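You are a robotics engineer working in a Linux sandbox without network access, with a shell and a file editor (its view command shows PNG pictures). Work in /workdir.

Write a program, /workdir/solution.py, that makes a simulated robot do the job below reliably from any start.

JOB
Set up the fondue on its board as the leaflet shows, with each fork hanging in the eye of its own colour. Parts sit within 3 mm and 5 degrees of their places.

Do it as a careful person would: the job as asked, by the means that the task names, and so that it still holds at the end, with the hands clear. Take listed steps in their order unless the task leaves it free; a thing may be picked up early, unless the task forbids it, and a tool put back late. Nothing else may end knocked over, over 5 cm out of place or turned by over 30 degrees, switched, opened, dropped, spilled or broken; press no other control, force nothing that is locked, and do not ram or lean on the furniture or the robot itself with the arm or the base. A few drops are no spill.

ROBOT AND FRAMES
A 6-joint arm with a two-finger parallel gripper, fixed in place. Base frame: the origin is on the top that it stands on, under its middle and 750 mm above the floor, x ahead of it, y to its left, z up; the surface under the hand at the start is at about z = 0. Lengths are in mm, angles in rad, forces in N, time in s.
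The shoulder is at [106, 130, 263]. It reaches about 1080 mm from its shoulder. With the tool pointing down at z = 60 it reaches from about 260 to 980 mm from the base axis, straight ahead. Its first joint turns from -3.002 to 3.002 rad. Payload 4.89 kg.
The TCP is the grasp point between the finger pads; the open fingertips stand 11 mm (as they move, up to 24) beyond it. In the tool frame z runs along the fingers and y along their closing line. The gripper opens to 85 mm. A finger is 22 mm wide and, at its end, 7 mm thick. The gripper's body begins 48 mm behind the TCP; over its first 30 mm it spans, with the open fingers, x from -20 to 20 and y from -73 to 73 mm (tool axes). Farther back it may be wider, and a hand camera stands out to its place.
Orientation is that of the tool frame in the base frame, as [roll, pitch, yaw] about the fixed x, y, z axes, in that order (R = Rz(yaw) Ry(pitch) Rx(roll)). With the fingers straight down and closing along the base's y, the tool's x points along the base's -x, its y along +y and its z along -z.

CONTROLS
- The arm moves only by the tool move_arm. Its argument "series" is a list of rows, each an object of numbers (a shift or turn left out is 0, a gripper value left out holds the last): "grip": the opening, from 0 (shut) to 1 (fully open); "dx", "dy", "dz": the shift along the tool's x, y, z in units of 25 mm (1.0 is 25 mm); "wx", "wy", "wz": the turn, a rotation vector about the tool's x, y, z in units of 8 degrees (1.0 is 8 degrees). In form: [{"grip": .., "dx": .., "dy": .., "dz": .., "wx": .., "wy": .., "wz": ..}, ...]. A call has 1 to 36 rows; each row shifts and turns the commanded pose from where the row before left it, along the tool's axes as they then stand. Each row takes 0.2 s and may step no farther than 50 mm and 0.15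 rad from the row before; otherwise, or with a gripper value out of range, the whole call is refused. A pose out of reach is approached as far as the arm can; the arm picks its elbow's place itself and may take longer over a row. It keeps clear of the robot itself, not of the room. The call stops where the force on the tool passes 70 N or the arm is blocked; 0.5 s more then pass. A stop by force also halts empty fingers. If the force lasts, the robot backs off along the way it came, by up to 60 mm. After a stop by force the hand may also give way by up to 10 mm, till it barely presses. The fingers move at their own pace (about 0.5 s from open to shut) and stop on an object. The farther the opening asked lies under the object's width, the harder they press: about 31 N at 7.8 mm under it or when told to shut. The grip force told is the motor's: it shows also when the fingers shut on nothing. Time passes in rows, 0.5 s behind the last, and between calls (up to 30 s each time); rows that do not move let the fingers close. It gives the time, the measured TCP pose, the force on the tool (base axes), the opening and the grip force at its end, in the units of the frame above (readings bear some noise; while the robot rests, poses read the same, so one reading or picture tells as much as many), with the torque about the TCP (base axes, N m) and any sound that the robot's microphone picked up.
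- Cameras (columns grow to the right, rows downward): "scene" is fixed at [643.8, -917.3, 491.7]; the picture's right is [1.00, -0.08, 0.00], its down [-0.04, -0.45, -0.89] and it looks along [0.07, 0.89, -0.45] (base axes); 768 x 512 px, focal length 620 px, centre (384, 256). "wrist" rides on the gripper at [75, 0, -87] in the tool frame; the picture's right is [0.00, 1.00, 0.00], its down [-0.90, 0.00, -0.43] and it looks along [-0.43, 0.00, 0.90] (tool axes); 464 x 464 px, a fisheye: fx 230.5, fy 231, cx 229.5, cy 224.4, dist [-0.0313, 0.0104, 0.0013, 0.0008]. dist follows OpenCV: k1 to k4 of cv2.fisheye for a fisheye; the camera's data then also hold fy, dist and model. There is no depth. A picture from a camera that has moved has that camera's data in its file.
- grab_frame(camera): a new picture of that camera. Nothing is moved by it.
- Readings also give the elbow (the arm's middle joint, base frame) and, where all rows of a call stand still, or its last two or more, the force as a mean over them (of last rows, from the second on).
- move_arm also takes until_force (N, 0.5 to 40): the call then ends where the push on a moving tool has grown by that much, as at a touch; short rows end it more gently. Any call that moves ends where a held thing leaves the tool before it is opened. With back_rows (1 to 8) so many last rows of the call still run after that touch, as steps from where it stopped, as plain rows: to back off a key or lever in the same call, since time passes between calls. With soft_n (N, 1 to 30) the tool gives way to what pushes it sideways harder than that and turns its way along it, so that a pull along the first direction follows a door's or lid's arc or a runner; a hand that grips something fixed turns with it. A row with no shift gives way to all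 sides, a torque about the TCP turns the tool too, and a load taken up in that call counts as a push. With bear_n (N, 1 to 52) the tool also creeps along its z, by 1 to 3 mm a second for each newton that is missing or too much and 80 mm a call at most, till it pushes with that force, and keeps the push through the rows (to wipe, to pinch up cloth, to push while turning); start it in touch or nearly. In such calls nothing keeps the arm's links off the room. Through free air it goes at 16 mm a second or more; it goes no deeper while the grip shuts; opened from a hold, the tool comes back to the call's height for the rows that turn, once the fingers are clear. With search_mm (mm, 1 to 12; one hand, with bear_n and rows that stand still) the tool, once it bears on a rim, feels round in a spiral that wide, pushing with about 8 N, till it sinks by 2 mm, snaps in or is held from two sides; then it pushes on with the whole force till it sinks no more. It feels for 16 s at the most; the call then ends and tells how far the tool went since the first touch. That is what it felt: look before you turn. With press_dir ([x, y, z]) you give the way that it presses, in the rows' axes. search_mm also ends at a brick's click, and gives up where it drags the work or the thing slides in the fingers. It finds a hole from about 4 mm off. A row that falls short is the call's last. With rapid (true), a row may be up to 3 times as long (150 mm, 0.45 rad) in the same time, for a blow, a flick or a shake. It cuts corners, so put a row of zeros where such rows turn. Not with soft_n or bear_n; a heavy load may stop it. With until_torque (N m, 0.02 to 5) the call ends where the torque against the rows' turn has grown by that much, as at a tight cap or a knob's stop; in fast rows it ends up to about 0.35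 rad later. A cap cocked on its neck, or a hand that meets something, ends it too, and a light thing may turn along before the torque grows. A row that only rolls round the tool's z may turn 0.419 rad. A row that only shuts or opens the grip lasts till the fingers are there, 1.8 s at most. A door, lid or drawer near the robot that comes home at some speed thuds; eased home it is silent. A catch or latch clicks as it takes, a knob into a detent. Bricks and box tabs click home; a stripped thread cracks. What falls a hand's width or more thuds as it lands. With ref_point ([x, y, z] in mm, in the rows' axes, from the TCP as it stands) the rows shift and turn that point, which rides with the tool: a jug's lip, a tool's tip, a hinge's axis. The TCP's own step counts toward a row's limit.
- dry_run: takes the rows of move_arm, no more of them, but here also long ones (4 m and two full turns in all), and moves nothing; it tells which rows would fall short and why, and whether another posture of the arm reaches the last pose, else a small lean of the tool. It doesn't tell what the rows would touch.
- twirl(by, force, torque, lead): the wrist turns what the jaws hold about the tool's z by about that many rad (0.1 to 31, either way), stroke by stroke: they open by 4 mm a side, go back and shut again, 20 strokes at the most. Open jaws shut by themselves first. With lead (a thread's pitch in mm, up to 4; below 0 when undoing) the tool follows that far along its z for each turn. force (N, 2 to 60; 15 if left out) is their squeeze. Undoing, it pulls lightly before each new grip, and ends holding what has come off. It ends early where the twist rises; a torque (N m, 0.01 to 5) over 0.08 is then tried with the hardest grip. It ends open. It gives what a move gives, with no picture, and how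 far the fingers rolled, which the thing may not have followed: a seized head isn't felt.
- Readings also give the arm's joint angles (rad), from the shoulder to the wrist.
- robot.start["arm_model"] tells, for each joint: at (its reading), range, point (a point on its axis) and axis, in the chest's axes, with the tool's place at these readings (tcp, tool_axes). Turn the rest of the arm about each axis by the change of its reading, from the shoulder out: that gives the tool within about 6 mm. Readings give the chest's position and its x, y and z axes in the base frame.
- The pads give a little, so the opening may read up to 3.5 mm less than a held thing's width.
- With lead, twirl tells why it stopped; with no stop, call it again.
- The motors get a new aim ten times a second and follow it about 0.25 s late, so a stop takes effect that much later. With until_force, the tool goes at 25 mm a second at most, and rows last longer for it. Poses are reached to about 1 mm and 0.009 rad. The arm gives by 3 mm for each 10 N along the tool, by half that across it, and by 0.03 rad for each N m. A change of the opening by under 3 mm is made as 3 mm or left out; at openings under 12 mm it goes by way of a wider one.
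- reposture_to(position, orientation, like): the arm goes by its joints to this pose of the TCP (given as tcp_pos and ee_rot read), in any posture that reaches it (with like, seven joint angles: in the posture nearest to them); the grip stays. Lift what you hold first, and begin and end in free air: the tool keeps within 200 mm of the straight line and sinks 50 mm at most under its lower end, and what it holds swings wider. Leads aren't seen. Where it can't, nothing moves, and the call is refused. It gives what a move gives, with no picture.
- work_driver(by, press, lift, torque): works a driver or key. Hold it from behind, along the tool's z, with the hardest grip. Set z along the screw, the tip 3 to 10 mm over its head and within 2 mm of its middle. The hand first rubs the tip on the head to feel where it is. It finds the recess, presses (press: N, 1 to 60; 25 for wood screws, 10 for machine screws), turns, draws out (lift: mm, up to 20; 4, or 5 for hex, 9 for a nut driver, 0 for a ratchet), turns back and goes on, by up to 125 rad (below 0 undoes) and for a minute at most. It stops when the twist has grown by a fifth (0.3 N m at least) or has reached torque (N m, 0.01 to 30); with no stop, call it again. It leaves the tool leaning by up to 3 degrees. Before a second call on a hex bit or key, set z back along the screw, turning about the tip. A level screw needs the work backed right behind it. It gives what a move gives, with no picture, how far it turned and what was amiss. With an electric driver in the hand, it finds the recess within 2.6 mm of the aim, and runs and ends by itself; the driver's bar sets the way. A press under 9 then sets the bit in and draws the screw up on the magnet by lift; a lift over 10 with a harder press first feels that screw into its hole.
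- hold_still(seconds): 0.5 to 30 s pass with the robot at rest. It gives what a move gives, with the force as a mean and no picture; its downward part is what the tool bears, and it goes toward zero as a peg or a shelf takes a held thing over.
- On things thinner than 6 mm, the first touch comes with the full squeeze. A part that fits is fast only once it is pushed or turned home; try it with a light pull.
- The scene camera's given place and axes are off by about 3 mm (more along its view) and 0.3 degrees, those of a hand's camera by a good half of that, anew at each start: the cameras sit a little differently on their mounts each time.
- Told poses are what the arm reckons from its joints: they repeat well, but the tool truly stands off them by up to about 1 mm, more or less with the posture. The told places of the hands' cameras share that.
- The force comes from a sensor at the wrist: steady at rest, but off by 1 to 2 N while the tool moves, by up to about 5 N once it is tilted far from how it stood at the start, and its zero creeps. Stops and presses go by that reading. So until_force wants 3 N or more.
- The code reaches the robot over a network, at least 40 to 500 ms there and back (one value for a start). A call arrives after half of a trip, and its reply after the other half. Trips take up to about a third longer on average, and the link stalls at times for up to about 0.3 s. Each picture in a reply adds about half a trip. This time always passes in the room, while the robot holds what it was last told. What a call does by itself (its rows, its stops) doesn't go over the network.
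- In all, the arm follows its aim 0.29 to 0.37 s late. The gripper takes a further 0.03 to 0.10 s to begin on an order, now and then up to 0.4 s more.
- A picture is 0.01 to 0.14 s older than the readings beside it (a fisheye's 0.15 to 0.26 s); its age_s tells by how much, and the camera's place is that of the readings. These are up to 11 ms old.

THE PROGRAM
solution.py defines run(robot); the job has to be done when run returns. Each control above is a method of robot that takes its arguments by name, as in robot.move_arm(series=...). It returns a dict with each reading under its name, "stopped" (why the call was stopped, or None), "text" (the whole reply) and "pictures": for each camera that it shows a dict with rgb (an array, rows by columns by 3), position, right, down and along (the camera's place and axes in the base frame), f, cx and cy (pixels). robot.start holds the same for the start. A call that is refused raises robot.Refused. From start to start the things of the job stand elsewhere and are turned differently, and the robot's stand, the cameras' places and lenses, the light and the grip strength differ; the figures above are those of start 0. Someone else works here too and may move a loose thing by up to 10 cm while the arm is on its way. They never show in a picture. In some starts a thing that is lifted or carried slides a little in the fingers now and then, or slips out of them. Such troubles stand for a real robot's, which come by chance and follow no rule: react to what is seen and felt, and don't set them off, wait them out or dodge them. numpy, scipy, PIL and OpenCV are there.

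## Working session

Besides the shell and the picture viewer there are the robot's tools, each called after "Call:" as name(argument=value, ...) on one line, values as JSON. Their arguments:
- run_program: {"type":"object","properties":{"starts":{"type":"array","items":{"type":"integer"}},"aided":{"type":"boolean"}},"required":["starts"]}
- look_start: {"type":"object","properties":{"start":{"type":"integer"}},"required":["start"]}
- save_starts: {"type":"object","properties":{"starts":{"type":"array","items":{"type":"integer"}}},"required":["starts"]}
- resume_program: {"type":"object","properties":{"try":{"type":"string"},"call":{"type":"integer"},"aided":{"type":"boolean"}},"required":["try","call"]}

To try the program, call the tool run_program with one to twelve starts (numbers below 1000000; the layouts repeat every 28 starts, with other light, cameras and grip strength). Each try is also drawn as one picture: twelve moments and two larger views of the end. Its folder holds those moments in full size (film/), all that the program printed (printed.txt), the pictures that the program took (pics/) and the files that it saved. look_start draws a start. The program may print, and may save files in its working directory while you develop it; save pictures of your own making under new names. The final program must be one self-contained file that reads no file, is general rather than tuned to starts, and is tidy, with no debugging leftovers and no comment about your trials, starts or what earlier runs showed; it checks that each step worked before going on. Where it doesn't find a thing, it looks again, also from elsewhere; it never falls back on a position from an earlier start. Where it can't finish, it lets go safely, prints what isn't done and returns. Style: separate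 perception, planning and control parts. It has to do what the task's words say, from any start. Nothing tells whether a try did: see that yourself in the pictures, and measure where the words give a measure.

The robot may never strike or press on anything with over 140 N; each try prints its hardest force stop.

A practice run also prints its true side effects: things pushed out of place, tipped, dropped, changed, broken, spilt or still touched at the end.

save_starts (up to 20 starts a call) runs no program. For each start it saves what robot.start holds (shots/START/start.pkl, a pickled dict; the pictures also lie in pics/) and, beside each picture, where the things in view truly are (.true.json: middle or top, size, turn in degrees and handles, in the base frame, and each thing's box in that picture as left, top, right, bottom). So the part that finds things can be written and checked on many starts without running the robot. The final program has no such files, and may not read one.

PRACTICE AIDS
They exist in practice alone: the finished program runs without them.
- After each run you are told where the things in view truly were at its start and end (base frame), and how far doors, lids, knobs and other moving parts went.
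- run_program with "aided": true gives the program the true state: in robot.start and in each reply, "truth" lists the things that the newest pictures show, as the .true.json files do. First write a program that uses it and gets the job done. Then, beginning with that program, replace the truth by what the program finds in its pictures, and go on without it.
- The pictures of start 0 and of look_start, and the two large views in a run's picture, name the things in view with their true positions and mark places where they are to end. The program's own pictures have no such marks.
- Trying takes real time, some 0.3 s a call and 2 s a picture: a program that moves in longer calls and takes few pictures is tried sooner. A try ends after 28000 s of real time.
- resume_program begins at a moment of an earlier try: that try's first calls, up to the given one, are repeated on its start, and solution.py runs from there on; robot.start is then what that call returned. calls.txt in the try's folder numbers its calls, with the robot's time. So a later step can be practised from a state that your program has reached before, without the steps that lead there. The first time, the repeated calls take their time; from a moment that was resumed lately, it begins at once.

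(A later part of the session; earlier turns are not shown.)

```bash
cd /workdir; cat src/c1_fit.py; cat t43.py
```

```text
# ======================================================================================
# Perception: pictures, and the fit of an outline to their edges
# ======================================================================================

def hand_solids(tool, gap):
    """What the hand hides from its own camera."""
    tip, half = fingertip(gap), gap / 2
    solids = [Box(tool, (-40, -75, -200), (22, 75, 0.2 * gap - 51))]
    for frame in (tool, tool @ spin(Z, np.pi)):
        solids += [Box(frame, (-12.5, half - 1, tip - 44), (12.5, half + 10, tip + 1.5)),
                   Box(frame, (-20, half - 3, tip - 60), (20, half + 26, tip - 33))]
    return solids


def ramp(value, low, high):
    return np.clip((value - low) / (high - low), 0, 1)


def surface_looks(rgb):
    hue, saturation, value = cv2.split(cv2.cvtColor(cv2.GaussianBlur(rgb, (0, 0), 0.6), cv2.COLOR_RGB2HSV))
    value = value / np.percentile(value, 85)

    def tint(middle, width, vivid):
        return ramp(np.abs(wrap(hue - middle, 360)), width + 4, width - 3) * ramp(saturation, vivid / 2.5, vivid)

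    return {"red": tint(-3, 13, 0.3), "yellow": tint(55, 18, 0.3), "green": tint(125, 30, 0.3),
            "blue": tint(214, 22, 0.4), "wood": tint(24, 12, 0.22),
            "dark": ramp(value, 0.8, 0.5), "grey": ramp(saturation, 0.4, 0.15),
            "pale": ramp(value, 0.4, 0.65) * ramp(saturation, 0.35, 0.15)}


class View:
    """One picture with its camera. The mount is the correction of the camera's told place."""

    def __init__(self, picture, tool, gap, mount):
        self.told = pose(picture["position"], Rotation.from_matrix(
            np.column_stack([picture["right"], picture["down"], picture["along"]])).as_matrix())
        self.lens = {key: picture.get(key) for key in ("f", "fy", "cx", "cy", "dist")}
        self.tool, self.gap, self.mount = tool, gap, mount
        self.hand = hand_solids(tool, gap)
        rgb = np.asarray(picture["rgb"], np.float32)
        self.rgb = np.minimum(rgb * self.white_balance(rgb), 255)
        soft = cv2.GaussianBlur(self.rgb, (0, 0), 0.5)
        self.looks = {}
        self.slopes = [cv2.Scharr(soft, cv2.CV_32F, *order, scale=1 / 32) for order in ((1, 0), (0, 1))]

    @staticmethod
    def white_balance(rgb):
        """Gains that make the pale table grey."""
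        pixels = rgb[::3, ::3].reshape(-1, 3)
        high, low = pixels.max(1), pixels.min(1)
        pale = pixels[(high < 250) & (high > 130) & (low > 0.66 * high)]
        if len(pale) < 100:
            return np.ones(3, np.float32)
        white = np.median(pale / pale.mean(1, keepdims=True), 0)
        return (white.max() / white).astype(np.float32)

    @property
    def camera(self):
        return self.told @ self.mount

    def project(self, points):
        p, lens = carry(inverse(self.camera), points), self.lens
        r = np.hypot(p[..., 0], p[..., 1]) + 1e-9
        t = np.arctan2(r, p[..., 2])
        k = lens["dist"]
        bent = t * (1 + t ** 2 * (k[0] + t ** 2 * (k[1] + t ** 2 * (k[2] + t ** 2 * k[3])))) / r
        return np.stack([lens["f"] * bent * p[..., 0] + lens["cx"], lens["fy"] * bent * p[..., 1] + lens["cy"]], -1)

    def inside(self, pixels):
        return np.linalg.norm(pixels - (self.lens["cx"], self.lens["cy"]), axis=-1) < 0.93 * self.lens["f"]

    def sees(self, points, solids=()):
        seen = self.inside(self.project(points))
        for solid in [*self.hand, *solids]:
            if seen.any():
                seen &= ~solid.hides(points, self.camera[:3, 3])
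        return seen

    @staticmethod
    def sample(image, pixels):
        pixels = np.asarray(pixels, np.float32)
        return cv2.remap(image, pixels[..., 0], pixels[..., 1], cv2.INTER_LINEAR)

    def look(self, name):
        """How much each pixel looks like this kind of surface, from 0 to 1; "free" is what the hand doesn't hide."""
        if not self.looks:
            self.looks = surface_looks(self.rgb)
            rows, columns = np.mgrid[:self.rgb.shape[0]:4, :self.rgb.shape[1]:4] + 1.5
            x, y = (columns - self.lens["cx"]) / self.lens["f"], (rows - self.lens["cy"]) / self.lens["fy"]
            t = np.hypot(x, y)
            t_true = t * (1 - self.lens["dist"][0] * t ** 2)
            rays = np.stack([x * np.sin(t_true) / t, y * np.sin(t_true) / t, np.cos(t_true)], -1)
            free = self.sees(carry(self.camera, 400 * rays.reshape(-1, 3))).reshape(t.shape).astype(np.float32)
            self.looks["free"] = cv2.resize(cv2.erode(free, np.ones((3, 3))), self.rgb.shape[1::-1])
        return self.looks[name]

    def look_at(self, name, points):
        return self.sample(self.look(name), self.project(points)[None])[0]


class Trace:
    """The visible part of a shape's outline in one view."""

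    def __init__(self, view, shape, T, others=()):
        self.view, e = view, shape.outline
        points = carry(T, e["at"])
        along, cap, wall = (e[key] @ T[:3, :3].T for key in ("along", "cap", "wall"))
        sight = unit(view.camera[:3, 3] - points)
        flank = np.cross(along, sight)
        is_rod = e["girth"] != 0
        points = points + unit(flank) * e["girth"][:, None]
        cap_seen, wall_seen = np.sum(cap * sight, 1) > 0, np.sum(wall * sight, 1) > 0
        outward = np.where(is_rod[:, None], flank * e["girth"][:, None], np.where(cap_seen[:, None], wall, cap))
        keep = is_rod | np.where(cap_seen & wall_seen, ~e["contour"], (cap_seen | wall_seen) & ~e["crease"])
        keep &= (np.linalg.norm(flank, axis=1) > 0.25) & (e["aspect"] * (np.abs(sight @ T[:3, 2]) - 0.68) >= 0)
        keep &= view.sees(points + 0.7 * sight, [*shape.solids_at(T), *others])
        self.edges, self.points = e[keep], points[keep]
        self.pixels = view.project(self.points)
        tangent = unit(view.project(self.points + 0.1 * along[keep]) - self.pixels)
        normal = tangent[:, ::-1] * (1, -1)
        away = view.project(self.points + 0.1 * unit(outward[keep])) - self.pixels
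        self.normals = normal * np.sign(np.sum(normal * away, 1))[:, None]

    def __len__(self):
        return len(self.points)

    def across(self, offsets):
        """For each point, the pixels at these offsets along its normal."""
        return self.pixels[:, None] + np.asarray(offsets)[None, :, None] * self.normals[:, None]

    def contrast(self, at):
        """The cue's fall across each edge point, if it were at these pixels, in levels per pixel."""
        dx, dy = (np.einsum("nkc,nc->nk", View.sample(s, at), self.edges["cue"]) for s in self.view.slopes)
        across = -(dx * self.normals[:, :1] + dy * self.normals[:, 1:])
        sideways = np.abs(dx * self.normals[:, 1:] - dy * self.normals[:, :1])
        return np.where(self.edges["either"][:, None], np.abs(across), across) - 0.5 * sideways

    def match(self, reach):
        """For each point, the offset of the best edge within reach and a weight for it."""
        offsets = np.arange(-reach - 1, reach + 1.01, 0.5)
        c = self.contrast(self.across(offsets))
        c = (c[:, :-2] + 2 * c[:, 1:-1] + c[:, 2:]) / 4
        offsets, rows = offsets[1:-1], np.arange(len(c))
        peak = (c[:, 1:-1] >= c[:, :-2]) & (c[:, 1:-1] >= c[:, 2:]) & (c[:, 1:-1] > 1.5)
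        merit = peak * np.sqrt(np.abs(c[:, 1:-1])) * np.exp(-0.5 * (offsets[1:-1] / reach) ** 2)
        k = merit.argmax(1) + 1
        before, best, after = c[rows, k - 1], c[rows, k], c[rows, k + 1]
        fine = np.clip(0.25 * (before - after) / (before - 2 * best + after - 1e-6), -0.25, 0.25)
        return offsets[k] + fine, peak.any(1) * best ** 2 / (best ** 2 + 25)

    def motion(self, frame):
        """How each point moves along its normal, in pixels, as it is shifted and turned in this frame."""
        pull = np.stack([np.sum((self.view.project(self.points + 0.1 * axis) - self.pixels) * self.normals, 1)
                         for axis in np.eye(3)], 1) / 0.1
        return np.hstack([pull @ frame[:3, :3], np.cross(self.points - frame[:3, 3], pull) @ frame[:3, :3]])


@dataclass
class Fit:
    pose: np.ndarray
    support: float  # the share of the visible outline that lies on edges
    points: int

    @property
    def merit(self):
        return self.support * self.points / (self.points + 15)


def best_first(fits):
    return sorted(fits, key=lambda fit: -fit.merit)


CLEAR, SURE, LIKELY = 0.6, 0.42, 0.28  # merits of a fit
EDGE_NOISE = 0.9  # px; wide, since neighbouring points err together
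# How far a fit may shift and turn a thing.
ON_TABLE = np.array([20, 20, 0.15, 0.001, 0.001, 0.3])
NUDGED = np.array([3, 3, 0.15, 0.001, 0.001, 0.03])
ASKEW = np.array([10, 10, 6, 0.15, 0.15, 0.2])


def robust(offsets, weights, reach):
    return weights / (1 + (offsets / (0.25 + 0.2 * reach)) ** 2) / EDGE_NOISE ** 2


def likeness(views, shape, T, others=()):
    """A quick measure, 0 to 1, of how well the outline lies on edges at this pose."""
    traces = [t for t in (Trace(view, shape, T, others) for view in views) if len(t)]
    c = [np.maximum(t.contrast(t.across([-1, 0, 1])).max(1), 0) for t in traces]
    return sum(np.sum(each / (each + 6)) for each in c) / (sum(map(len, traces)) + 8)


def slide_onto_edges(views, shape, T, others):
    """The best of the level shifts of a pose by a few millimetres, as a rough fit."""
    shifts = np.array([(x, y, 0) for x, y in product(np.linspace(-9, 9, 13), repeat=2)])
    traces = [t for t in (Trace(view, shape, T, others) for view in views) if len(t)]
    c = [np.maximum(t.contrast(t.view.project(t.points[:, None] + shifts)), 0) for t in traces]
    hits, count = sum((np.sum(each / (each + 6), 0) for each in c), np.zeros(len(shifts))), sum(map(len, traces))
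    return Fit(moved(T, shifts[hits.argmax()]), hits.max() / max(count, 1), count)


def fit_pose(views, shape, guess, freedom=ON_TABLE, frame=None, others=(), reaches=(4, 3, 2, 1.5, 1.5, 1.5)):
    """Pulls the outline onto the edges. Freedom is the spread of the guess along and about the frame's axes."""
    frame = flat(*guess[:3, 3]) if frame is None else frame
    if not shape.symmetry and abs(guess[2, 2]) > 0.8:
        freedom = freedom * (1, 1, 1, 1, 1, 0.001)
    delta = np.zeros(6)

    def current():
        return frame @ step(delta) @ inverse(frame) @ guess

    for reach in reaches:
        H, g = np.diag(freedom ** -2.0), -delta * freedom ** -2.0
        for view in views:
            trace = Trace(view, shape, current(), others)
            if len(trace):
                offsets, weights = trace.match(reach)
                J = trace.motion(moved(frame, frame[:3, :3] @ delta[:3]))
                Jw = J.T * robust(offsets, weights, reach)
                H, g = H + Jw @ J, g + Jw @ offsets
        delta += np.linalg.solve(H, g)
    matches = [t.match(1.5) for t in (Trace(view, shape, current(), others) for view in views) if len(t)]
    count = sum(len(offsets) for offsets, _ in matches)
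    hits = sum(np.sum((np.abs(offsets) < 0.9) * weights) for offsets, weights in matches)
    return Fit(current(), hits / max(count, 1), count)


def calibrate(views, shape, guess, others=()):
    """Finds the camera's mount together with the pose of a thing on the table; the views share the mount."""
    mount, mount_error, T = views[0].mount, difference(ORIGIN, views[0].mount), guess
    spread = np.r_[ON_TABLE, 2.0, 2.0, 2.5, 0.004, 0.004, 0.004, np.full(3 * len(views), 0.35)]
    sways = np.zeros((len(views), 3))
    for reach in (4, 3, 3, 2, 2, 1.5, 1.5, 1.5):
        H = np.diag(spread ** -2.0)
        g = -np.r_[0, 0, T[2, 3] - guess[2, 3], 0, 0, 0, mount_error, sways.ravel()] * spread ** -2.0
        frame = flat(*T[:3, 3])
        for i, view in enumerate(views):
            trace = Trace(view, shape, moved(T, sways[i]), others)
            if len(trace):
                offsets, weights = trace.match(reach)
                J = np.zeros((len(trace), len(spread)))
                J[:, :6], J[:, 6:12] = trace.motion(frame), -trace.motion(view.camera)
                J[:, 12 + 3 * i:15 + 3 * i] = J[:, :3]
                Jw = J.T * robust(offsets, weights, reach)
                H, g = H + Jw @ J, g + Jw @ offsets
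        delta = np.linalg.solve(H, g)
        T = frame @ step(delta[:6] * (1, 1, 1, 0, 0, 1)) @ inverse(frame) @ T
        mount_error += delta[6:12]
        sways += delta[12:].reshape(-1, 3)
        mount[:] = step(mount_error)
    return T


def pooled_support(view, world, names):
    """The share of these things' visible outlines that lies on edges, and the count of their points."""
    traces = [Trace(view, world.shapes[name], world.poses[name], world.solids(name)) for name in names]
    hits = [(np.abs(offsets) < 1.6) * weights for offsets, weights in (t.match(2) for t in traces if len(t))]
    count = sum(map(len, hits))
    return sum(map(np.sum, hits)) / max(count, 1), count


def best_fit(views, shape, guess, **options):
    """The best of the fits that begin at and round a guess."""
    starts = [guess] + [moved(guess, 3 * way) for way in (X, -X, Y, -Y)]
    return best_first(fit_pose(views, shape, start, **options) for start in starts)[0]
from ov import *
import glob,os
from dataclasses import replace
def scan(V,w,n):
    sh=SHAPES[n]; rods=replace(sh,outline=sh.outline[sh.outline['girth']!=0]); seat=w.seat(n); o=w.solids(n)
    turns=np.arange(-60,60,2.0); s=np.array([likeness(V,rods,seat@spin(Z,t*DEG),o) for t in turns])
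    near=np.abs(turns)<5; cnt=sum(len(Trace(v,rods,seat,o)) for v in V)
    return f'{turns[s.argmax()]:3.0f} {s[near].max():.2f}/{s[np.abs(turns)>7].max():.2f} n{cnt:3d}'
for d in sorted(glob.glob('runs/018_*')+glob.glob('runs/02[23]*')):
    L,_=pickle.load(open(d+'/views.pkl','rb')); mk=lambda ls:[View(l['pic'],l['tool'],l['gap'],L[-1]['mount'].copy()) for l in ls]
    k=next((i for i,l in enumerate(L) if l['seated'] and 'fondue pot' in l['seated']),None); e=next((i for i,l in enumerate(L) if l['seated'] and len(l['seated'])==11),None)
    if k is None or e is None: continue
    w=world_of(L[k]); we=world_of(L[e]); tr={t['name']:t for l in L[k:e+3] for t in l['truth']}
    print(d[5:].ljust(13),'pot',round(wrap(tr['fondue pot']['yaw']-tr[BOARD]['yaw'],360)),scan(mk(L[k-1:k]),w,'fondue pot'),'|',scan(mk(L[e:e+3]),we,'fondue pot'),'| stand',round(wrap(tr['iron stand']['yaw']-tr[BOARD]['yaw'],120)),scan(mk(L[e:e+3]),we,'iron stand'))
```

```bash
cd /workdir; cat src/c2_find.py; cat src/b_set.py
```

```text
# ======================================================================================
# Perception: finding things
# ======================================================================================

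class Floorplan:
    """What several views show, laid on level planes and seen from above."""

    def __init__(self, views, low, high, cell):
        self.views, self.low, self.cell = views, np.array(low[:2], float), cell
        self.size = tuple(int(n) for n in 4 * np.ceil((np.array(high[:2]) - self.low) / cell / 4))
        self.maps = {}

    def layers(self, z):
        """Each view with the pixel and the weight of each cell of the plane at this height."""
        x, y = np.meshgrid(*(self.low[i] + self.cell * (np.arange(0, self.size[i], 4) + 1.5) for i in (0, 1)))
        points = np.stack([x, y, np.full_like(x, z)], -1)
        for view in self.views:
            sight = view.camera[:3, 3] - points
            weight = np.clip(sight[..., 2], 0, None) * 400 ** 3 / np.linalg.norm(sight, axis=-1) ** 4
            pixels = cv2.resize(view.project(points).astype(np.float32), self.size)
            weight = cv2.resize(weight.astype(np.float32), self.size)
            yield view, pixels, weight * view.sample(view.look("free"), pixels)

    def blend(self, key, z, draw, unseen):
        if (key, z) not in self.maps:
            total, weights = 0.004 * unseen, 0.004
            for view, pixels, weight in self.layers(z):
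                total, weights = total + weight * draw(view, pixels), weights + weight
            self.maps[key, z] = total / weights
        return self.maps[key, z]

    def look(self, name, z):
        return self.blend(name, z, lambda view, pixels: view.sample(view.look(name), pixels), 0.3)

    def slope(self, cue, either, z):
        """The cue's gradient as complex numbers of size up to one; their angle is doubled where the sign is free."""
        def draw(view, pixels):
            image = cv2.GaussianBlur(view.sample(view.rgb @ np.float32(cue), pixels), (0, 0), 0.7)
            g = (cv2.Sobel(image, cv2.CV_32F, 1, 0) + 1j * cv2.Sobel(image, cv2.CV_32F, 0, 1)) / 8
            return g * g / (np.abs(g) ** 2 + 36) if either else -g / np.sqrt(np.abs(g) ** 2 + 36)
        return self.blend((tuple(cue), either), z, draw, 0.0)

    def gather(self, image, offsets, weights):
        """For each cell, the weighted sum of the image at these offsets from it."""
        cells = np.round(offsets / self.cell).astype(int)
        pad = np.abs(cells).max()
        image, total = np.pad(image, pad, mode="edge"), 0
        for (i, j), weight in zip(cells + pad, weights):
            total = total + weight * image[j:j + self.size[1], i:i + self.size[0]]
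        return total


def circle(*radii):
    return np.vstack([r * heading(np.arange(n) * TURN / n)[:, :2] for r in radii for n in [int(min(r, 14)) + 4]])


def lattice(xs, ys):
    return np.array([(x, y) for x in xs for y in ys], float)


def on_leaflet(look, up, *across):
    _, y, z = carry(LEAFLET_FACE, (0, up, 0))
    return look, round(z), lattice(across, [y])


def fork_signs(colour):
    return [(colour, 0, lattice(range(-58, -5, 8), [-2, 2])),
            ("not " + colour, 0, lattice(range(-58, -5, 16), [-14, 14])),
            ("not " + colour, 0, lattice([-76, 10], [-3, 3]))]


# What a thing shows from above: kinds of surface, each at a height and at points round the thing's origin.
SIGNS = {
    "fondue board": [("wood", 16, lattice(range(-135, 136, 45), [-78, -30, 30, 78])),
                     ("not wood", 16, lattice(range(-120, 121, 40), [-108, 108])),
                     ("not wood", 16, lattice([-168, 168], range(-60, 61, 30)))],
    "leaflet": [on_leaflet("red", -81, -123, -114, -105, 73, 91), on_leaflet("wood", -108, -122, -70, 103, 127),
                on_leaflet("pale", -95, -178, -25, 0, 25, 178), on_leaflet("wood", 56, -140, -85, -25, 20, 78, 163),
                on_leaflet("pale", 8, -185, -105, -10, 85, 190)],
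    "burner cup": [("grey", 24, circle(12, 24)), ("pale", 0, circle(42))],
    "fuel tin": [("blue", 40, circle(6, 15)), ("not blue", 40, circle(32))],
    "flame ring": [("yellow", 16, circle(16, 24)), ("not yellow", 16, circle(4, 37))],
    "snuffer": [("dark", 27, circle(3)), ("not dark", 9, circle(16)), ("grey", 9, circle(16))],
    "iron stand": [("dark", 85, circle(55)), ("grey", 85, circle(55)), ("not dark", 85, circle(34, 74))],
    "fondue pot": [("red", 70, circle(68)), ("not red", 70, circle(25, 55))],
    "pot lid": [("red", 12, circle(35, 50, 64)), ("not red", 12, circle(82)), ("not red", 36, circle(5))],
    **{f"{colour} fork": fork_signs(colour) for colour in COLOURS},
}
TOPPLED_SIGNS = {
    "fuel tin": [("blue", 19, circle(10)), ("not blue", 19, lattice([-31, 31], [0])),
                 ("not blue", -10, circle(1)), ("not blue", 52, circle(1))],
    "snuffer": [("dark", 23, circle(4)), ("not dark", 23, lattice([-15, 15], [0])), ("not dark", 40, circle(1))],
    "iron stand": [("dark", 80, circle(55)), ("dark", 20, LEGS), ("not dark", 20, circle(20))],
}
# Spots on the small parts themselves, which tell them from other round things, and one end from the other.
SKINS = {
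    "burner cup": [("grey", 2.7, circle(8, 16))],
    "fuel tin": [("blue", 39.5, circle(6, 13)), ("not blue", 0.5, circle(6, 13)), ("blue", 14, circle(22.8))],
    "flame ring": [("yellow", 8, circle(27))],
    "snuffer": [("dark", 29.5, circle(4)), ("grey", 29.5, circle(4)), ("grey", 7.5, circle(16))],
}
TURN_STEPS = {"fondue board": np.arange(0, 180, 4) * DEG, "leaflet": np.arange(0, 360, 4) * DEG,
              **{f"{colour} fork": np.arange(0, 180, 7.5) * DEG for colour in COLOURS}}


def at_height(points, z):
    return np.column_stack([points, np.full(len(points), z)])


def sign_score(plan, signs, T):
    """For each cell, how well the signs show if their thing's pose T is shifted there."""
    score = 1.0
    for look, height, points in signs:
        placed = carry(T, at_height(points, height))
        levels, weights = 2 * np.round(placed[:, 2] / 2), np.full(len(points), np.float32(1 / len(points)))
        share = sum(plan.gather(plan.look(look.split()[-1], z), placed[levels == z, :2], weights)
                    for z in np.unique(levels))
        score = score * (0.03 + 0.97 * (1 - share if look.startswith("not") else share))
    return score


def rim_score(plan, shape, z):
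    """How well the shape's level, upward-facing rims lie on edges."""
    e = shape.outline[(shape.outline["girth"] == 0) & (shape.outline["cap"][:, 2] > 0) & ~shape.outline["crease"]]
    kinds = np.column_stack([e["cue"], e["either"], e["at"][:, 2]])
    total = 0
    for kind in np.unique(kinds, axis=0):
        group = e[(kinds == kind).all(1)]
        out = (group["wall"][:, 0] - 1j * group["wall"][:, 1]).astype(np.complex64)
        total = total + plan.gather(plan.slope(kind[:3], bool(kind[3]), z + kind[4]), group["at"][:, :2],
                                    out ** 2 if kind[3] else out).real
    return np.maximum(total / len(e), 0)


def peaks(plan, score, blur, count):
    """The place and the cell of each of the highest scores."""
    score = cv2.GaussianBlur(score, (0, 0), blur)
    for _ in range(count):
        j, i = np.unravel_index(score.argmax(), score.shape)
        yield plan.low + plan.cell * np.array([i, j]), (j, i)
        cv2.circle(score, (int(i), int(j)), int(35 / plan.cell), 0, -1)


def candidates(plan, name, z):
    """The likeliest (x, y, yaw) of a thing whose origin is at this height."""
    best, best_yaw = np.zeros(plan.size[::-1]), np.zeros(plan.size[::-1])
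    for yaw in TURN_STEPS.get(name, [0.0]):
        score = sign_score(plan, SIGNS[name], flat(0, 0, z, yaw))
        best_yaw[score > best] = yaw
        best = np.maximum(best, score)
    if name not in TURN_STEPS:
        best = np.sqrt(best) * rim_score(plan, SHAPES[name], z)
    return [(*place, best_yaw[cell]) for place, cell in peaks(plan, best, 1.2 if name in TURN_STEPS else 0.5, 5)]


def best_views(views, point, count=4):
    """The nearest of the views that have this point in sight."""
    seeing = [view for view in views if view.sees(np.array([point]))[0]]
    return sorted(seeing, key=lambda view: np.linalg.norm(view.camera[:3, 3] - point))[:count]


def fits_at(views, world, name, x, y, z, yaw):
    """Fits of a thing that begin at a candidate; they try the turns that the signs leave open."""
    shape, others = world.shapes[name], world.solids(name)
    views = best_views(views, np.array([x, y, z + 20]), 6 if name in (BOARD, "leaflet") else 4)
    if name in FORKS:
        guesses = [lying(x, y, z, yaw), lying(*((x, y, z) - FORK_HANDLE * heading(yaw)), yaw + np.pi)]
    elif name == BOARD:
        guesses = [flat(x, y, z, yaw), flat(x, y, z, yaw + np.pi)]
    elif name in PARTS and shape.symmetry:
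        T = fit_pose(views, shape, flat(x, y, z), others=others).pose
        guesses = [max((T @ spin(Z, turn) for turn in np.arange(0, TURN / shape.symmetry, 5 * DEG)),
                       key=lambda guess: likeness(views, shape, guess, others))]
    else:
        guesses = [flat(x, y, z, yaw)]
    return [fit_pose(views, shape, guess, others=others) for guess in guesses]


def can_rest(world, name, T):
    """Whether a part at this pose would be neither inside the table or another thing, nor up in the air."""
    if name not in PARTS:
        return True
    shape = world.shapes[name]
    centres = carry(T, shape.balls[:, :3])
    inside = nearest(world.solids(name, "fork rest"), centres) < 0.15 * shape.balls[:, 3]
    return inside.mean() <= 0.1 and -4 < shape.bottom(T) < (np.inf if world.is_over_board(centres.mean(0)) else 15)


def skin_match(views, world, name, T):
    """One if the thing's surfaces look right at this pose; it is halved for each that doesn't."""
    solids, match = world.shapes[name].solids_at(T) + world.solids(name), 1.0
    for look, height, points in SKINS.get(name, []):
        spots = carry(T, at_height(points, height))
        seen = [value for view in views for value in view.look_at(look.split()[-1], spots)[view.sees(spots, solids)]]
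        if len(seen) > 4:
            shown = ramp(np.mean(seen), 0.03, 0.25)
            match *= 1 - 0.5 * (shown if look.startswith("not") else 1 - shown)
    return match


def vetted(fits, views, world, name):
    """Those of the fits in which the thing can rest, weighed by their looks and by how much of them is seen."""
    def weight(fit):
        return ramp(fit.points, 0, 120) * skin_match(best_views(views, fit.pose[:3, 3], 5), world, name, fit.pose)

    return best_first(Fit(fit.pose, fit.support * weight(fit), fit.points)
                      for fit in fits if can_rest(world, name, fit.pose))


def find(plan, world, name, levels=(0.0,)):
    """Fits of a thing that stands at one of these heights in the floorplan; the best come first."""
    fits = [fit for z in levels for x, y, yaw in candidates(plan, name, z)
            for fit in fits_at(plan.views, world, name, x, y, z, yaw)]
    return vetted(fits, plan.views, world, name)


def find_askew(views, world, name, T):
    """Fits of a part that rests near this pose with one side up on something; the best come first."""
    views, shape, others = best_views(views, T[:3, 3] + 20 * Z, 5), world.shapes[name], world.solids(name)
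    frame = flat(*T[:3, 3], yaw_of(T))
    axes = (X, -X) if name in FORKS else heading(np.arange(8) * 45 * DEG)
    guesses = [frame @ shift(z=rise) @ spin(axis, lean * DEG) @ inverse(frame) @ T
               for axis in axes for lean, rise in ((8, 4), (18, 10))]
    fits = [fit_pose(views, shape, guess, ASKEW, others=others, reaches=(7, 5, 4, 3, 2, 1.5, 1.5)) for guess in guesses]
    return vetted(fits, views, world, name)


def find_toppled(plan, world, name):
    """Fits of a part that lies on its side or upside down; the best come first."""
    if name not in TOPPLING:
        return []
    shape, others, fits = world.shapes[name], world.solids(name), []

    def near(T):
        return best_views(plan.views, T[:3, 3], 5)

    for tilt, z in product(TOPPLING[name].tilts, (0, BOARD_TOP)):
        turned = [flat(0, 0, z, yaw) @ tilted(name, tilt) for yaw in np.arange(0, 360, 15) * DEG]
        guesses = [shift(*place) @ T for T in turned
                   for place, _ in peaks(plan, sign_score(plan, TOPPLED_SIGNS[name], T), 1.0, 5)]
        rough = [slide_onto_edges(near(T), shape, T, others) for T in guesses if can_rest(world, name, T)]
        fits += [fit_pose(near(fit.pose), shape, fit.pose, freedom, others=others)
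                 for fit in vetted(rough, plan.views, world, name)[:5] for freedom in (ON_TABLE, ASKEW)]
    return vetted(fits, plan.views, world, name)


def find_anyhow(plan, world, name, levels, maybe_toppled):
    """As find, but a part that doesn't show clearly may also rest askew, or lie toppled."""
    fits = find(plan, world, name, levels)
    merit = fits[0].merit if fits else 0
    if name not in PARTS or merit > CLEAR or len(plan.views) < 2:
        return fits
    odd = [askew for fit in fits[:2] for askew in find_askew(plan.views, world, name, fit.pose)]
    if maybe_toppled and merit < SURE:
        odd += find_toppled(plan, world, name)
    return best_first(fits + [fit for fit in odd if fit.merit > 1.25 * merit])


def is_plain(name, fits):
    """Whether the best of these fits stands flat, with no rival at another place or height."""
    rivals = [fit for fit in fits if np.linalg.norm((fit.pose - fits[0].pose)[:3, 3]) > 4]
    return not is_askew(name, fits[0].pose) and all(fit.merit < 0.8 * fits[0].merit for fit in rivals)


def read_eye_colours(views, board):
    """The colours of the board's eyes, in their order along it."""
    score = np.zeros((len(EYES), len(COLOURS)))
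    for i, eye in enumerate(EYES):
        points = carry(board, eye + at_height(circle(9.5), -2))
        for view in views:
            score[i] += [np.sum(view.look_at(colour, points) * view.sees(points)) for colour in COLOURS]
    return [COLOURS[k] for k in linear_sum_assignment(score, maximize=True)[1]]


# ======================================================================================
# The fondue set: measures, outlines and looks
# ======================================================================================

# Weights of red, green and blue that make a surface stand out from what lies round it.
BRIGHT, DARK = np.array([0.3, 0.4, 0.3]), np.array([-0.3, -0.4, -0.3])
BRASS, WOOD = np.array([0.4, 0.6, -0.3]), np.array([-0.1, -0.3, -0.6])
CUES = {"red": np.array([0.8, -0.4, -0.4]), "yellow": np.array([0.4, 0.4, -0.8]),
        "green": np.array([-0.6, 1.0, -0.4]), "blue": np.array([-0.7, -0.1, 0.8])}
COLOURS = tuple(CUES)

EDGE = np.dtype([("at", float, 3), ("along", float, 3), ("cap", float, 3), ("wall", float, 3), ("cue", float, 3),
                 ("girth", float), ("either", bool), ("contour", bool), ("crease", bool), ("aspect", int)])
END_ON, SIDE_ON = 1, -1  # aspects: from where a thing has to be seen for an edge to count


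def edges(count, **values):
    out = np.zeros(count, EDGE)
    for name, value in values.items():
        out[name] = value
    return out


def rim(radius, z, cue, centre=(0, 0), bore=False, under=False, count=None, **kind):
    """A round edge between a flat face and a wall. The cue is high on the face's side, or on either side.

    A contour counts only where it is seen against the background, a crease only where both faces are seen."""
    count = count or int(np.clip(2.2 * radius, 18, 90))
    out = heading(np.arange(count) * TURN / count)
    return edges(count, at=out * radius + (*centre, z), along=np.cross(Z, out), cap=-Z if under else Z,
                 wall=-out if bore else out, cue=cue, **kind)


def label(radius, low, high, cue):
    """The edges and flanks of a band that runs round a tin."""
    rims = np.concatenate([rim(radius, low, cue, under=True, count=30), rim(radius, high, cue, count=30)])
    rims["cap"], rims["wall"] = rims["wall"].copy(), rims["cap"].copy()
    band = np.concatenate([rims, rod((0, 0, low + 3), (0, 0, high - 3), (radius, radius), cue, 10)])
    band["aspect"] = SIDE_ON
    return band


def border(a, b, cue, count=24):
    """A straight contour edge of a top face that lies to the left of the way from a to b."""
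    along = unit(np.subtract(b, a))
    return edges(count, at=np.linspace(a, b, count + 2)[1:-1], along=along, cap=Z, wall=np.cross(along, Z),
                 cue=cue, contour=True)


def rod(a, b, radii, cue, count=12, either=False):
    """Both flanks of a round rod."""
    return np.concatenate([edges(count, at=np.linspace(a, b, count), along=unit(np.subtract(b, a)), cue=cue,
                                 girth=side * np.linspace(*radii, count), either=either) for side in (-1, 1)])


def ring_of_balls(radius, z, size):
    count = max(1, int(np.ceil(TURN * radius / (1.3 * size))))
    return [(*(radius * heading(a)[:2]), z, size) for a in np.arange(count) * TURN / count]


def corner_balls(xs, ys):
    return np.array([(x, y, 0, 0) for x in xs for y in ys], float)


@dataclass
class Shape:
    """A rigid thing in its own frame, which has z up when the thing is in its place."""
    outline: np.ndarray
    solids: list
    balls: np.ndarray  # (x, y, z, radius); they cover a part, and mark the foot of any other thing
    symmetry: int = 0  # 0 for a round thing, else how many turned poses look the same

    def solids_at(self, T):
        return [solid.placed(T) for solid in self.solids]

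    def bottom(self, T):
        return min(solid.bottom() for solid in self.solids_at(T))


BOARD_TOP, TALLEST = 18.0, 270.0
BURNER, SNUFFER_SEAT = np.array([-60.0, 0.0]), np.array([52.0, -50.0])
LEGS = 58 * heading(np.array([90, 210, 330]) * DEG)[:, :2]
EYES = np.array([(118.0, y, 135.0) for y in (-57, -19, 19, 57)])
HANDLE_TURN = -90 * DEG
LEAFLET_FACE = shift(0, -23.8, 131.2) @ spin(X, 60.25 * DEG)
FORK_HANDLE, FORK_RADIUS, FORK_BLADE, FORK_REST_HEIGHT = 66.0, 7.0, 110.0, 20.0


def brass_ring(centre, outer, inner, z):
    return [rim(outer, z, BRASS, centre), rim(inner, z, BRASS, centre, bore=True)]


def eye_outline(index, colour):
    centre, z = EYES[index, :2], EYES[index, 2] - 1
    return np.concatenate([rim(11.6, z, CUES[colour], centre, contour=True),
                           rim(6.4, z, BRIGHT, centre, bore=True, either=True)])


def printed(*corners):
    """The edge of a picture on the leaflet; the picture lies to the left of the way through these corners."""
    points, normal = carry(LEAFLET_FACE, np.pad(corners, ((0, 0), (0, 1)))), LEAFLET_FACE[:3, 2]
    return np.concatenate([edges(12, at=np.linspace(a, b, 14)[1:-1], along=unit(b - a), cap=normal, cue=DARK,
                                 wall=np.cross(unit(b - a), normal)) for a, b in zip(points, points[1:])])


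def board_shape(eye_colours=()):
    corners = [(-150, -90, 14.5), (150, -90, 14.5), (150, 90, 14.5), (-150, 90, 14.5)]
    outline = [border(corners[i - 1], corners[i], WOOD) for i in range(4)]
    outline += brass_ring(BURNER, 34.1, 31.0, 24) + brass_ring(SNUFFER_SEAT, 26.1, 23.0, 24)
    for leg in LEGS:
        outline += brass_ring(BURNER + leg, 9.7, 6.8, 26)
    outline += [eye_outline(i, colour) for i, colour in enumerate(eye_colours)]
    solids = [Box(ORIGIN, (-149, -89, 0), (149, 89, 13.5))]
    solids += [Tube(shift(*BURNER), 34, 14, 23.5, 31), Tube(shift(*SNUFFER_SEAT), 26, 14, 23.5, 23)]
    solids += [Tube(shift(*(BURNER + leg)), 9.6, 14, 25.5, 6.8) for leg in LEGS]
    solids += [Tube(shift(118, y), 5, 14, 135) for y in (-82, 82)]
    solids += [Tube(shift(*eye[:2]), 11.5, 121, 134, 6.4) for eye in EYES]
    solids += [Box(ORIGIN, (113, y - 8, 123), (123, y + 8, 132)) for y in (-76, -38, 0, 38, 76)]
    return Shape(np.concatenate(outline), solids, corner_balls((-150, 150), (-90, 90)), 1)


def fork_shape(colour):
    """The origin is the handle's shoulder, which comes to rest on the eye; the tines spread along x."""
    cue = CUES[colour]
    outline = [rod((0, 0, 3), (0, 0, 61), (7, 7), cue, 18), rim(7, 0, cue, under=True),
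               rim(5, FORK_HANDLE, cue, contour=True),
               rod((0, 0, -3), (0, 0, -11), (4.7, 4.7), BRIGHT, 5, either=True),
               rod((0, 0, -21), (0, 0, -82), (1.9, 1.9), BRIGHT, 18, either=True),
               rod((0, 0, -91), (0, 0, -103), (3.7, 3.7), BRIGHT, 6, either=True)]
    balls = [(0, 0, z, 8) for z in range(5, 66, 14)] + [(0, 0, -z, 4) for z in range(10, 111, 12)]
    return Shape(np.concatenate(outline), [Tube(ORIGIN, 7, 0, FORK_HANDLE), Tube(ORIGIN, 0.8, -FORK_BLADE, 0)],
                 np.array(balls, float), 1)


SHAPES = {
    "burner cup": Shape(
        np.concatenate([rim(29, 24, BRIGHT, either=True), rim(25.7, 24, BRIGHT, bore=True),
                        rim(25.7, 2.7, BRIGHT)]),
        [Tube(ORIGIN, 29, 0, 24, 25.7)], np.array(ring_of_balls(17, 12, 14))),
    "fuel tin": Shape(
        np.concatenate([rim(20, 40, CUES["blue"]), label(23.4, 4, 34.5, CUES["blue"]),
                        rim(23.5, 40, BRIGHT, either=True, aspect=END_ON),
                        rim(22.3, 0, DARK, under=True, contour=True, aspect=END_ON)]),
        [Tube(ORIGIN, 22.3, 0, 40), Tube(ORIGIN, 23.5, 34, 40)],
        np.array(ring_of_balls(11, 12, 14) + ring_of_balls(11, 28, 14))),
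    "flame ring": Shape(
        np.concatenate([rim(27.3, 15.7, CUES["yellow"], contour=True), rim(10.5, 16, BRASS, bore=True),
                        rim(27.3, 15.7, BRIGHT, crease=True), rim(28.3, 0, WOOD, under=True, contour=True)]),
        [Tube(ORIGIN, 27.5, 0, 15.7, 10.8)], np.array(ring_of_balls(19, 8, 10))),
    "snuffer": Shape(
        np.concatenate([rim(8.7, 30, DARK, count=38, contour=True),
                        rim(8.7, 18, DARK, under=True, count=38, contour=True),
                        rod((0, 0, 19), (0, 0, 28), (8.8, 8.8), DARK, 5), rim(20.3, 8, BRIGHT, either=True),
                        rim(20.3, 0, BRIGHT, under=True, contour=True, either=True)]),
        [Tube(ORIGIN, 20.3, 0, 8), Tube(ORIGIN, 8.7, 17, 30)], np.array(ring_of_balls(13, 7, 9) + [(0, 0, 22, 11)])),
    "iron stand": Shape(
        np.concatenate([rim(64, 85.5, DARK, contour=True), rim(46, 85.5, DARK, bore=True, contour=True),
                        rim(64, 74.5, DARK, under=True, contour=True),
                        rim(46, 74.5, DARK, bore=True, under=True, contour=True)]
                       + [rod((*leg, 6), (*leg, 70), (4, 4), DARK) for leg in LEGS]),
        [Tube(ORIGIN, 64, 74.5, 85.5, 46)] + [Tube(shift(*leg), 4, 0, 75) for leg in LEGS],
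        np.array(ring_of_balls(55, 80, 11) + [(*leg, z, 6) for leg in LEGS for z in range(5, 75, 12)]), 3),
    "fondue pot": Shape(
        np.concatenate([rim(70, 71.5, CUES["red"], contour=True), rim(65, 71.5, CUES["red"], bore=True),
                        rod((78, 0, 56), (124, 0, 60), (8.6, 11.3), CUES["red"], 16)]),
        [Tube(ORIGIN, 70, 20, 71.5, 65), Tube(ORIGIN, 62, 0, 20),
         Tube(shift(z=58) @ spin(Y, 90 * DEG), 10.5, 70, 131)],
        np.array(ring_of_balls(52, 55, 19) + ring_of_balls(45, 22, 22) + [(x, 0, 58, 13) for x in (82, 100, 119)]), 1),
    "pot lid": Shape(
        np.concatenate([rim(70.8, 9.5, CUES["red"]), rim(12.5, 38, -CUES["red"] + DARK, contour=True),
                        rim(12.5, 27, -CUES["red"] + DARK, under=True, contour=True)]),
        [Tube(ORIGIN, 70.8, 0, 9.5), Tube(ORIGIN, 12.5, 27, 38), Tube(ORIGIN, 6, 10, 27)],
        np.array(ring_of_balls(63, 8, 9) + ring_of_balls(35, 12, 12) + [(0, 0, 28, 14)])),
    **{f"{colour} fork": fork_shape(colour) for colour in COLOURS},
    "fork rest": Shape(edges(0), [Box(ORIGIN, (-63, -72, 0), (107, 72, 5))]
                       + [Box(shift(x), (-5, -72, 0), (5, 72, 24)) for x in (-42, 55)],
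                       corner_balls((-63, 107), (-72, 72))),
    "leaflet": Shape(
        np.concatenate([printed((54, -122.5), (147.3, -122.5), (147.3, -66.7), (54, -66.7), (54, -122.5)),
                        printed((-166.6, 95.3), (-199.5, 70.6), (-132.9, 45.5), (-104.3, 67.3)),
                        printed((-130.5, -95.2), (-151.3, -109.1), (-82.1, -134.8), (-52.8, -113.4)),
                        printed((-100, 37.2), (98.3, 37.6)), printed((102.2, 68.5), (169, 43.5), (196.5, 64.9))]),
        [Box(LEAFLET_FACE, (-211, -151, -5), (211, 152, 0)), Box(ORIGIN, (-210, -90, 0), (210, 97, 3)),
         Box(ORIGIN, (-115, 14, 0), (115, 97, 180))],
        corner_balls((-210, 210), (-96, 96)), 1),
}
BOARD = "fondue board"
FORKS = [f"{colour} fork" for colour in COLOURS]
STACK = ["burner cup", "fuel tin", "flame ring", "iron stand", "fondue pot", "pot lid"]


def lying(x, y, z, direction):
    """The pose of a fork that lies with its shoulder here and its tines toward direction."""
    return flat(x, y, z, direction - 90 * DEG) @ spin(X, 90 * DEG)
```

```bash
cd /workdir; cat src/a_head.py | head -60; cat src/c0_world.py; cat ed.py
```

```text
"""Sets up the fondue set on its board, in the order of the leaflet.

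Parts of this file: geometry helpers, the set's measures, perception, planning, control, the job.
Lengths are in mm and angles in rad. A pose is a 4 x 4 matrix in the base frame.
"""
from copy import copy
from dataclasses import dataclass, field
from itertools import product

import cv2
import numpy as np
from scipy.optimize import linear_sum_assignment
from scipy.sparse.csgraph import dijkstra
from scipy.spatial import ConvexHull
from scipy.spatial.transform import Rotation

# ======================================================================================
# Geometry helpers
# ======================================================================================

X, Y, Z = np.eye(3)
DEG = np.pi / 180
TURN = 2 * np.pi


def unit(v):
    v = np.asarray(v, float)
    return v / (np.linalg.norm(v, axis=-1, keepdims=True) + 1e-12)


def pose(position=(0, 0, 0), rotation=np.eye(3)):
    T = np.eye(4)
    T[:3, :3], T[:3, 3] = rotation, position
    return T


def shift(x=0.0, y=0.0, z=0.0):
    return pose((x, y, z))


def spin(axis, angle):
    return pose(rotation=Rotation.from_rotvec(np.asarray(axis, float) * angle).as_matrix())


def step(delta):
    """The pose made of a shift (first three) and a rotation vector (last three)."""
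    return pose(delta[:3], Rotation.from_rotvec(delta[3:]).as_matrix())


def difference(A, B):
    """The shift and rotation vector that lead from A to B, in A's axes."""
    D = inverse(A) @ B
    return np.r_[D[:3, 3], Rotation.from_matrix(D[:3, :3]).as_rotvec()]


def inverse(T):
    return pose(-T[:3, :3].T @ T[:3, 3], T[:3, :3].T)


def carry(T, points):


@dataclass
class Part:
    """Where a part goes and how it is taken."""
    seat: np.ndarray  # its pose on the board
    entry: float  # how far it sinks from first meeting its seat
    hover: float  # the height over its seat at which it is brought in
    width: float = 0.0  # of what the fingers close on
    height: float = 0.0  # of the pads' lowest corner over the part's foot
    radius: float = 0.0  # of the hold from the part's axis, where it is taken by its wall


PARTS = {
    "burner cup": Part(flat(*BURNER, 18), 7, 45, 58, 11),
    "fuel tin": Part(flat(*BURNER, 22), 20, 55, 48, 25),
    "flame ring": Part(flat(*BURNER, 50), 12, 48, 57, 3),
    "snuffer": Part(flat(*SNUFFER_SEAT, 18), 7, 45, 18, 15),
    "iron stand": Part(flat(*BURNER, 18), 9, 85, 19.4, 66, 54.3),
    "fondue pot": Part(flat(*BURNER, 97, HANDLE_TURN), 7, 45, 6, 44, 67),
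    "pot lid": Part(flat(*BURNER, 162.5), 7, 42, 25.5, 23),
    **{fork: Part(ORIGIN, FORK_BLADE, FORK_BLADE + 28) for fork in FORKS},
}


@dataclass
class Toppling:
    """How a part may come to rest after a fall, and where it is then taken."""
    tilts: tuple  # about its x axis, in degrees
    width: float
    height: float  # of the hold, in the part's frame


TOPPLING = {"fuel tin": Toppling((90,), 46.5, 19), "snuffer": Toppling((118,), 40.6, 4),
            "iron stand": Toppling((67, 180), 19.4, 80)}


def tilted(name, tilt):
    """The pose of a part that touches the table at the origin, tilted by so many degrees about its x axis."""
    T, shape = spin(X, tilt * DEG), SHAPES[name]
    x, y, _ = carry(T, shape.balls[:, :3]).mean(0)
    return moved(T, (-x, -y, -shape.bottom(T)))


def is_toppled(name, T):
    return name in TOPPLING and lean_of(T) > 40 * DEG


def misfit(name, A, B):
    """How far apart two poses of a part are: the distance and the greater of the angles that matter."""
    d, shape = difference(A, B), SHAPES[name]
    angle = np.arccos(np.clip(A[:3, 2] @ B[:3, 2], -1, 1))
    if shape.symmetry and name not in FORKS:
        angle = max(angle, abs(wrap(d[5], TURN / shape.symmetry)))
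    return np.linalg.norm(d[:3]), angle


def is_askew(name, T):
    """Whether a part stands or lies otherwise than flat."""
    return abs(T[2, 2]) > np.sin(4 * DEG) if name in FORKS else lean_of(T) > 3 * DEG


class World:
    """Where things are believed to be."""

    def __init__(self):
        self.shapes = {**SHAPES, BOARD: board_shape()}
        self.poses, self.eye_colours, self.seated = {}, [], []
        self.doubts = set()  # things that may not be where they are believed to be
        self.unseen = []  # solids that stand for room that hasn't been searched yet
        self.table = None

    def solids(self, *without):
        return [solid for name, T in self.poses.items() if name not in without
                for solid in self.shapes[name].solids_at(T)]

    def whereabouts(self, name):
        """The room in which a thing may be if it has been moved."""
        radius, top = {BOARD: (300, 205), "leaflet": (320, TALLEST), "iron stand": (190, 125)}.get(name, (170, 90))
        return Tube(shift(*self.poses[name][:2, 3]), radius, 0, top)

    def hazards(self, *without):
        return self.unseen + [self.whereabouts(name) for name in self.doubts - set(without) if name in self.poses]

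    def seat(self, name):
        if name in FORKS:
            return self.poses[BOARD] @ pose(EYES[self.eye_colours.index(name.split()[0])])
        return self.poses[BOARD] @ PARTS[name].seat

    def is_over_board(self, point, margin=10.0):
        solids = self.shapes[BOARD].solids_at(self.poses[BOARD]) if BOARD in self.poses else []
        return nearest(solids, point * (1, 1, 0)) < margin

    def forks_on_rest(self):
        return [name for name in FORKS if name in self.poses and abs(self.poses[name][2, 3] - FORK_REST_HEIGHT) < 2
                and abs(self.poses[name][2, 2]) < 0.03]

    def relocate(self, name, T):
        """Notes a thing's new pose; what stands on the board or lies on the fork rest goes along."""
        riders = self.seated if name == BOARD and name in self.poses else []
        if name in self.forks_on_rest() and abs(T[2, 3] - FORK_REST_HEIGHT) < 2 and "fork rest" in self.poses:
            if np.linalg.norm(T[:3, 3] - self.poses[name][:3, 3]) > 10:
                riders = ["fork rest", *self.forks_on_rest()]
        self.poses.update({rider: T @ inverse(self.poses[name]) @ self.poses[rider] for rider in riders})
        self.poses[name] = T

    def with_poses(self, changes):
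        """A copy in which some things stand elsewhere, or are gone (None)."""
        other = copy(self)
        other.poses = {name: T for name, T in {**self.poses, **changes}.items() if T is not None}
        return other

    def place_fork_rest(self):
        forks = np.array([self.poses[name] for name in self.forks_on_rest()])
        if len(forks):
            (x, y, _), tines = forks[:, :3, 3].mean(0), -forks[:, :3, 2].sum(0)
            self.poses["fork rest"] = flat(x, y, 0, np.arctan2(tines[1], tines[0]))

    def outline_table(self):
        """The table reaches at least as far as the things that stand on it."""
        feet = [circle(100)]
        for name, T in self.poses.items():
            feet.append(carry(T, self.shapes[name].balls[:, :3])[:, :2])
        self.table = ConvexHull(np.vstack(feet)).equations

    def depth_on_table(self, points):
        return -(points[..., :2] @ self.table[:, :2].T + self.table[:, 2]).max(-1)
def sub(p,a,b):
    p='/workdir/'+p
    s=open(p).read(); assert a in s,(p,a); assert s.count(a)==1,('many',p,a); open(p,'w').write(s.replace(a,b))
def cut(p,a,b,new):
    """replace from a up to (not including) b"""
    p='/workdir/'+p
    s=open(p).read(); i=s.index(a); j=s.index(b,i) if b else len(s); open(p,'w').write(s[:i]+new+s[j:])
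```

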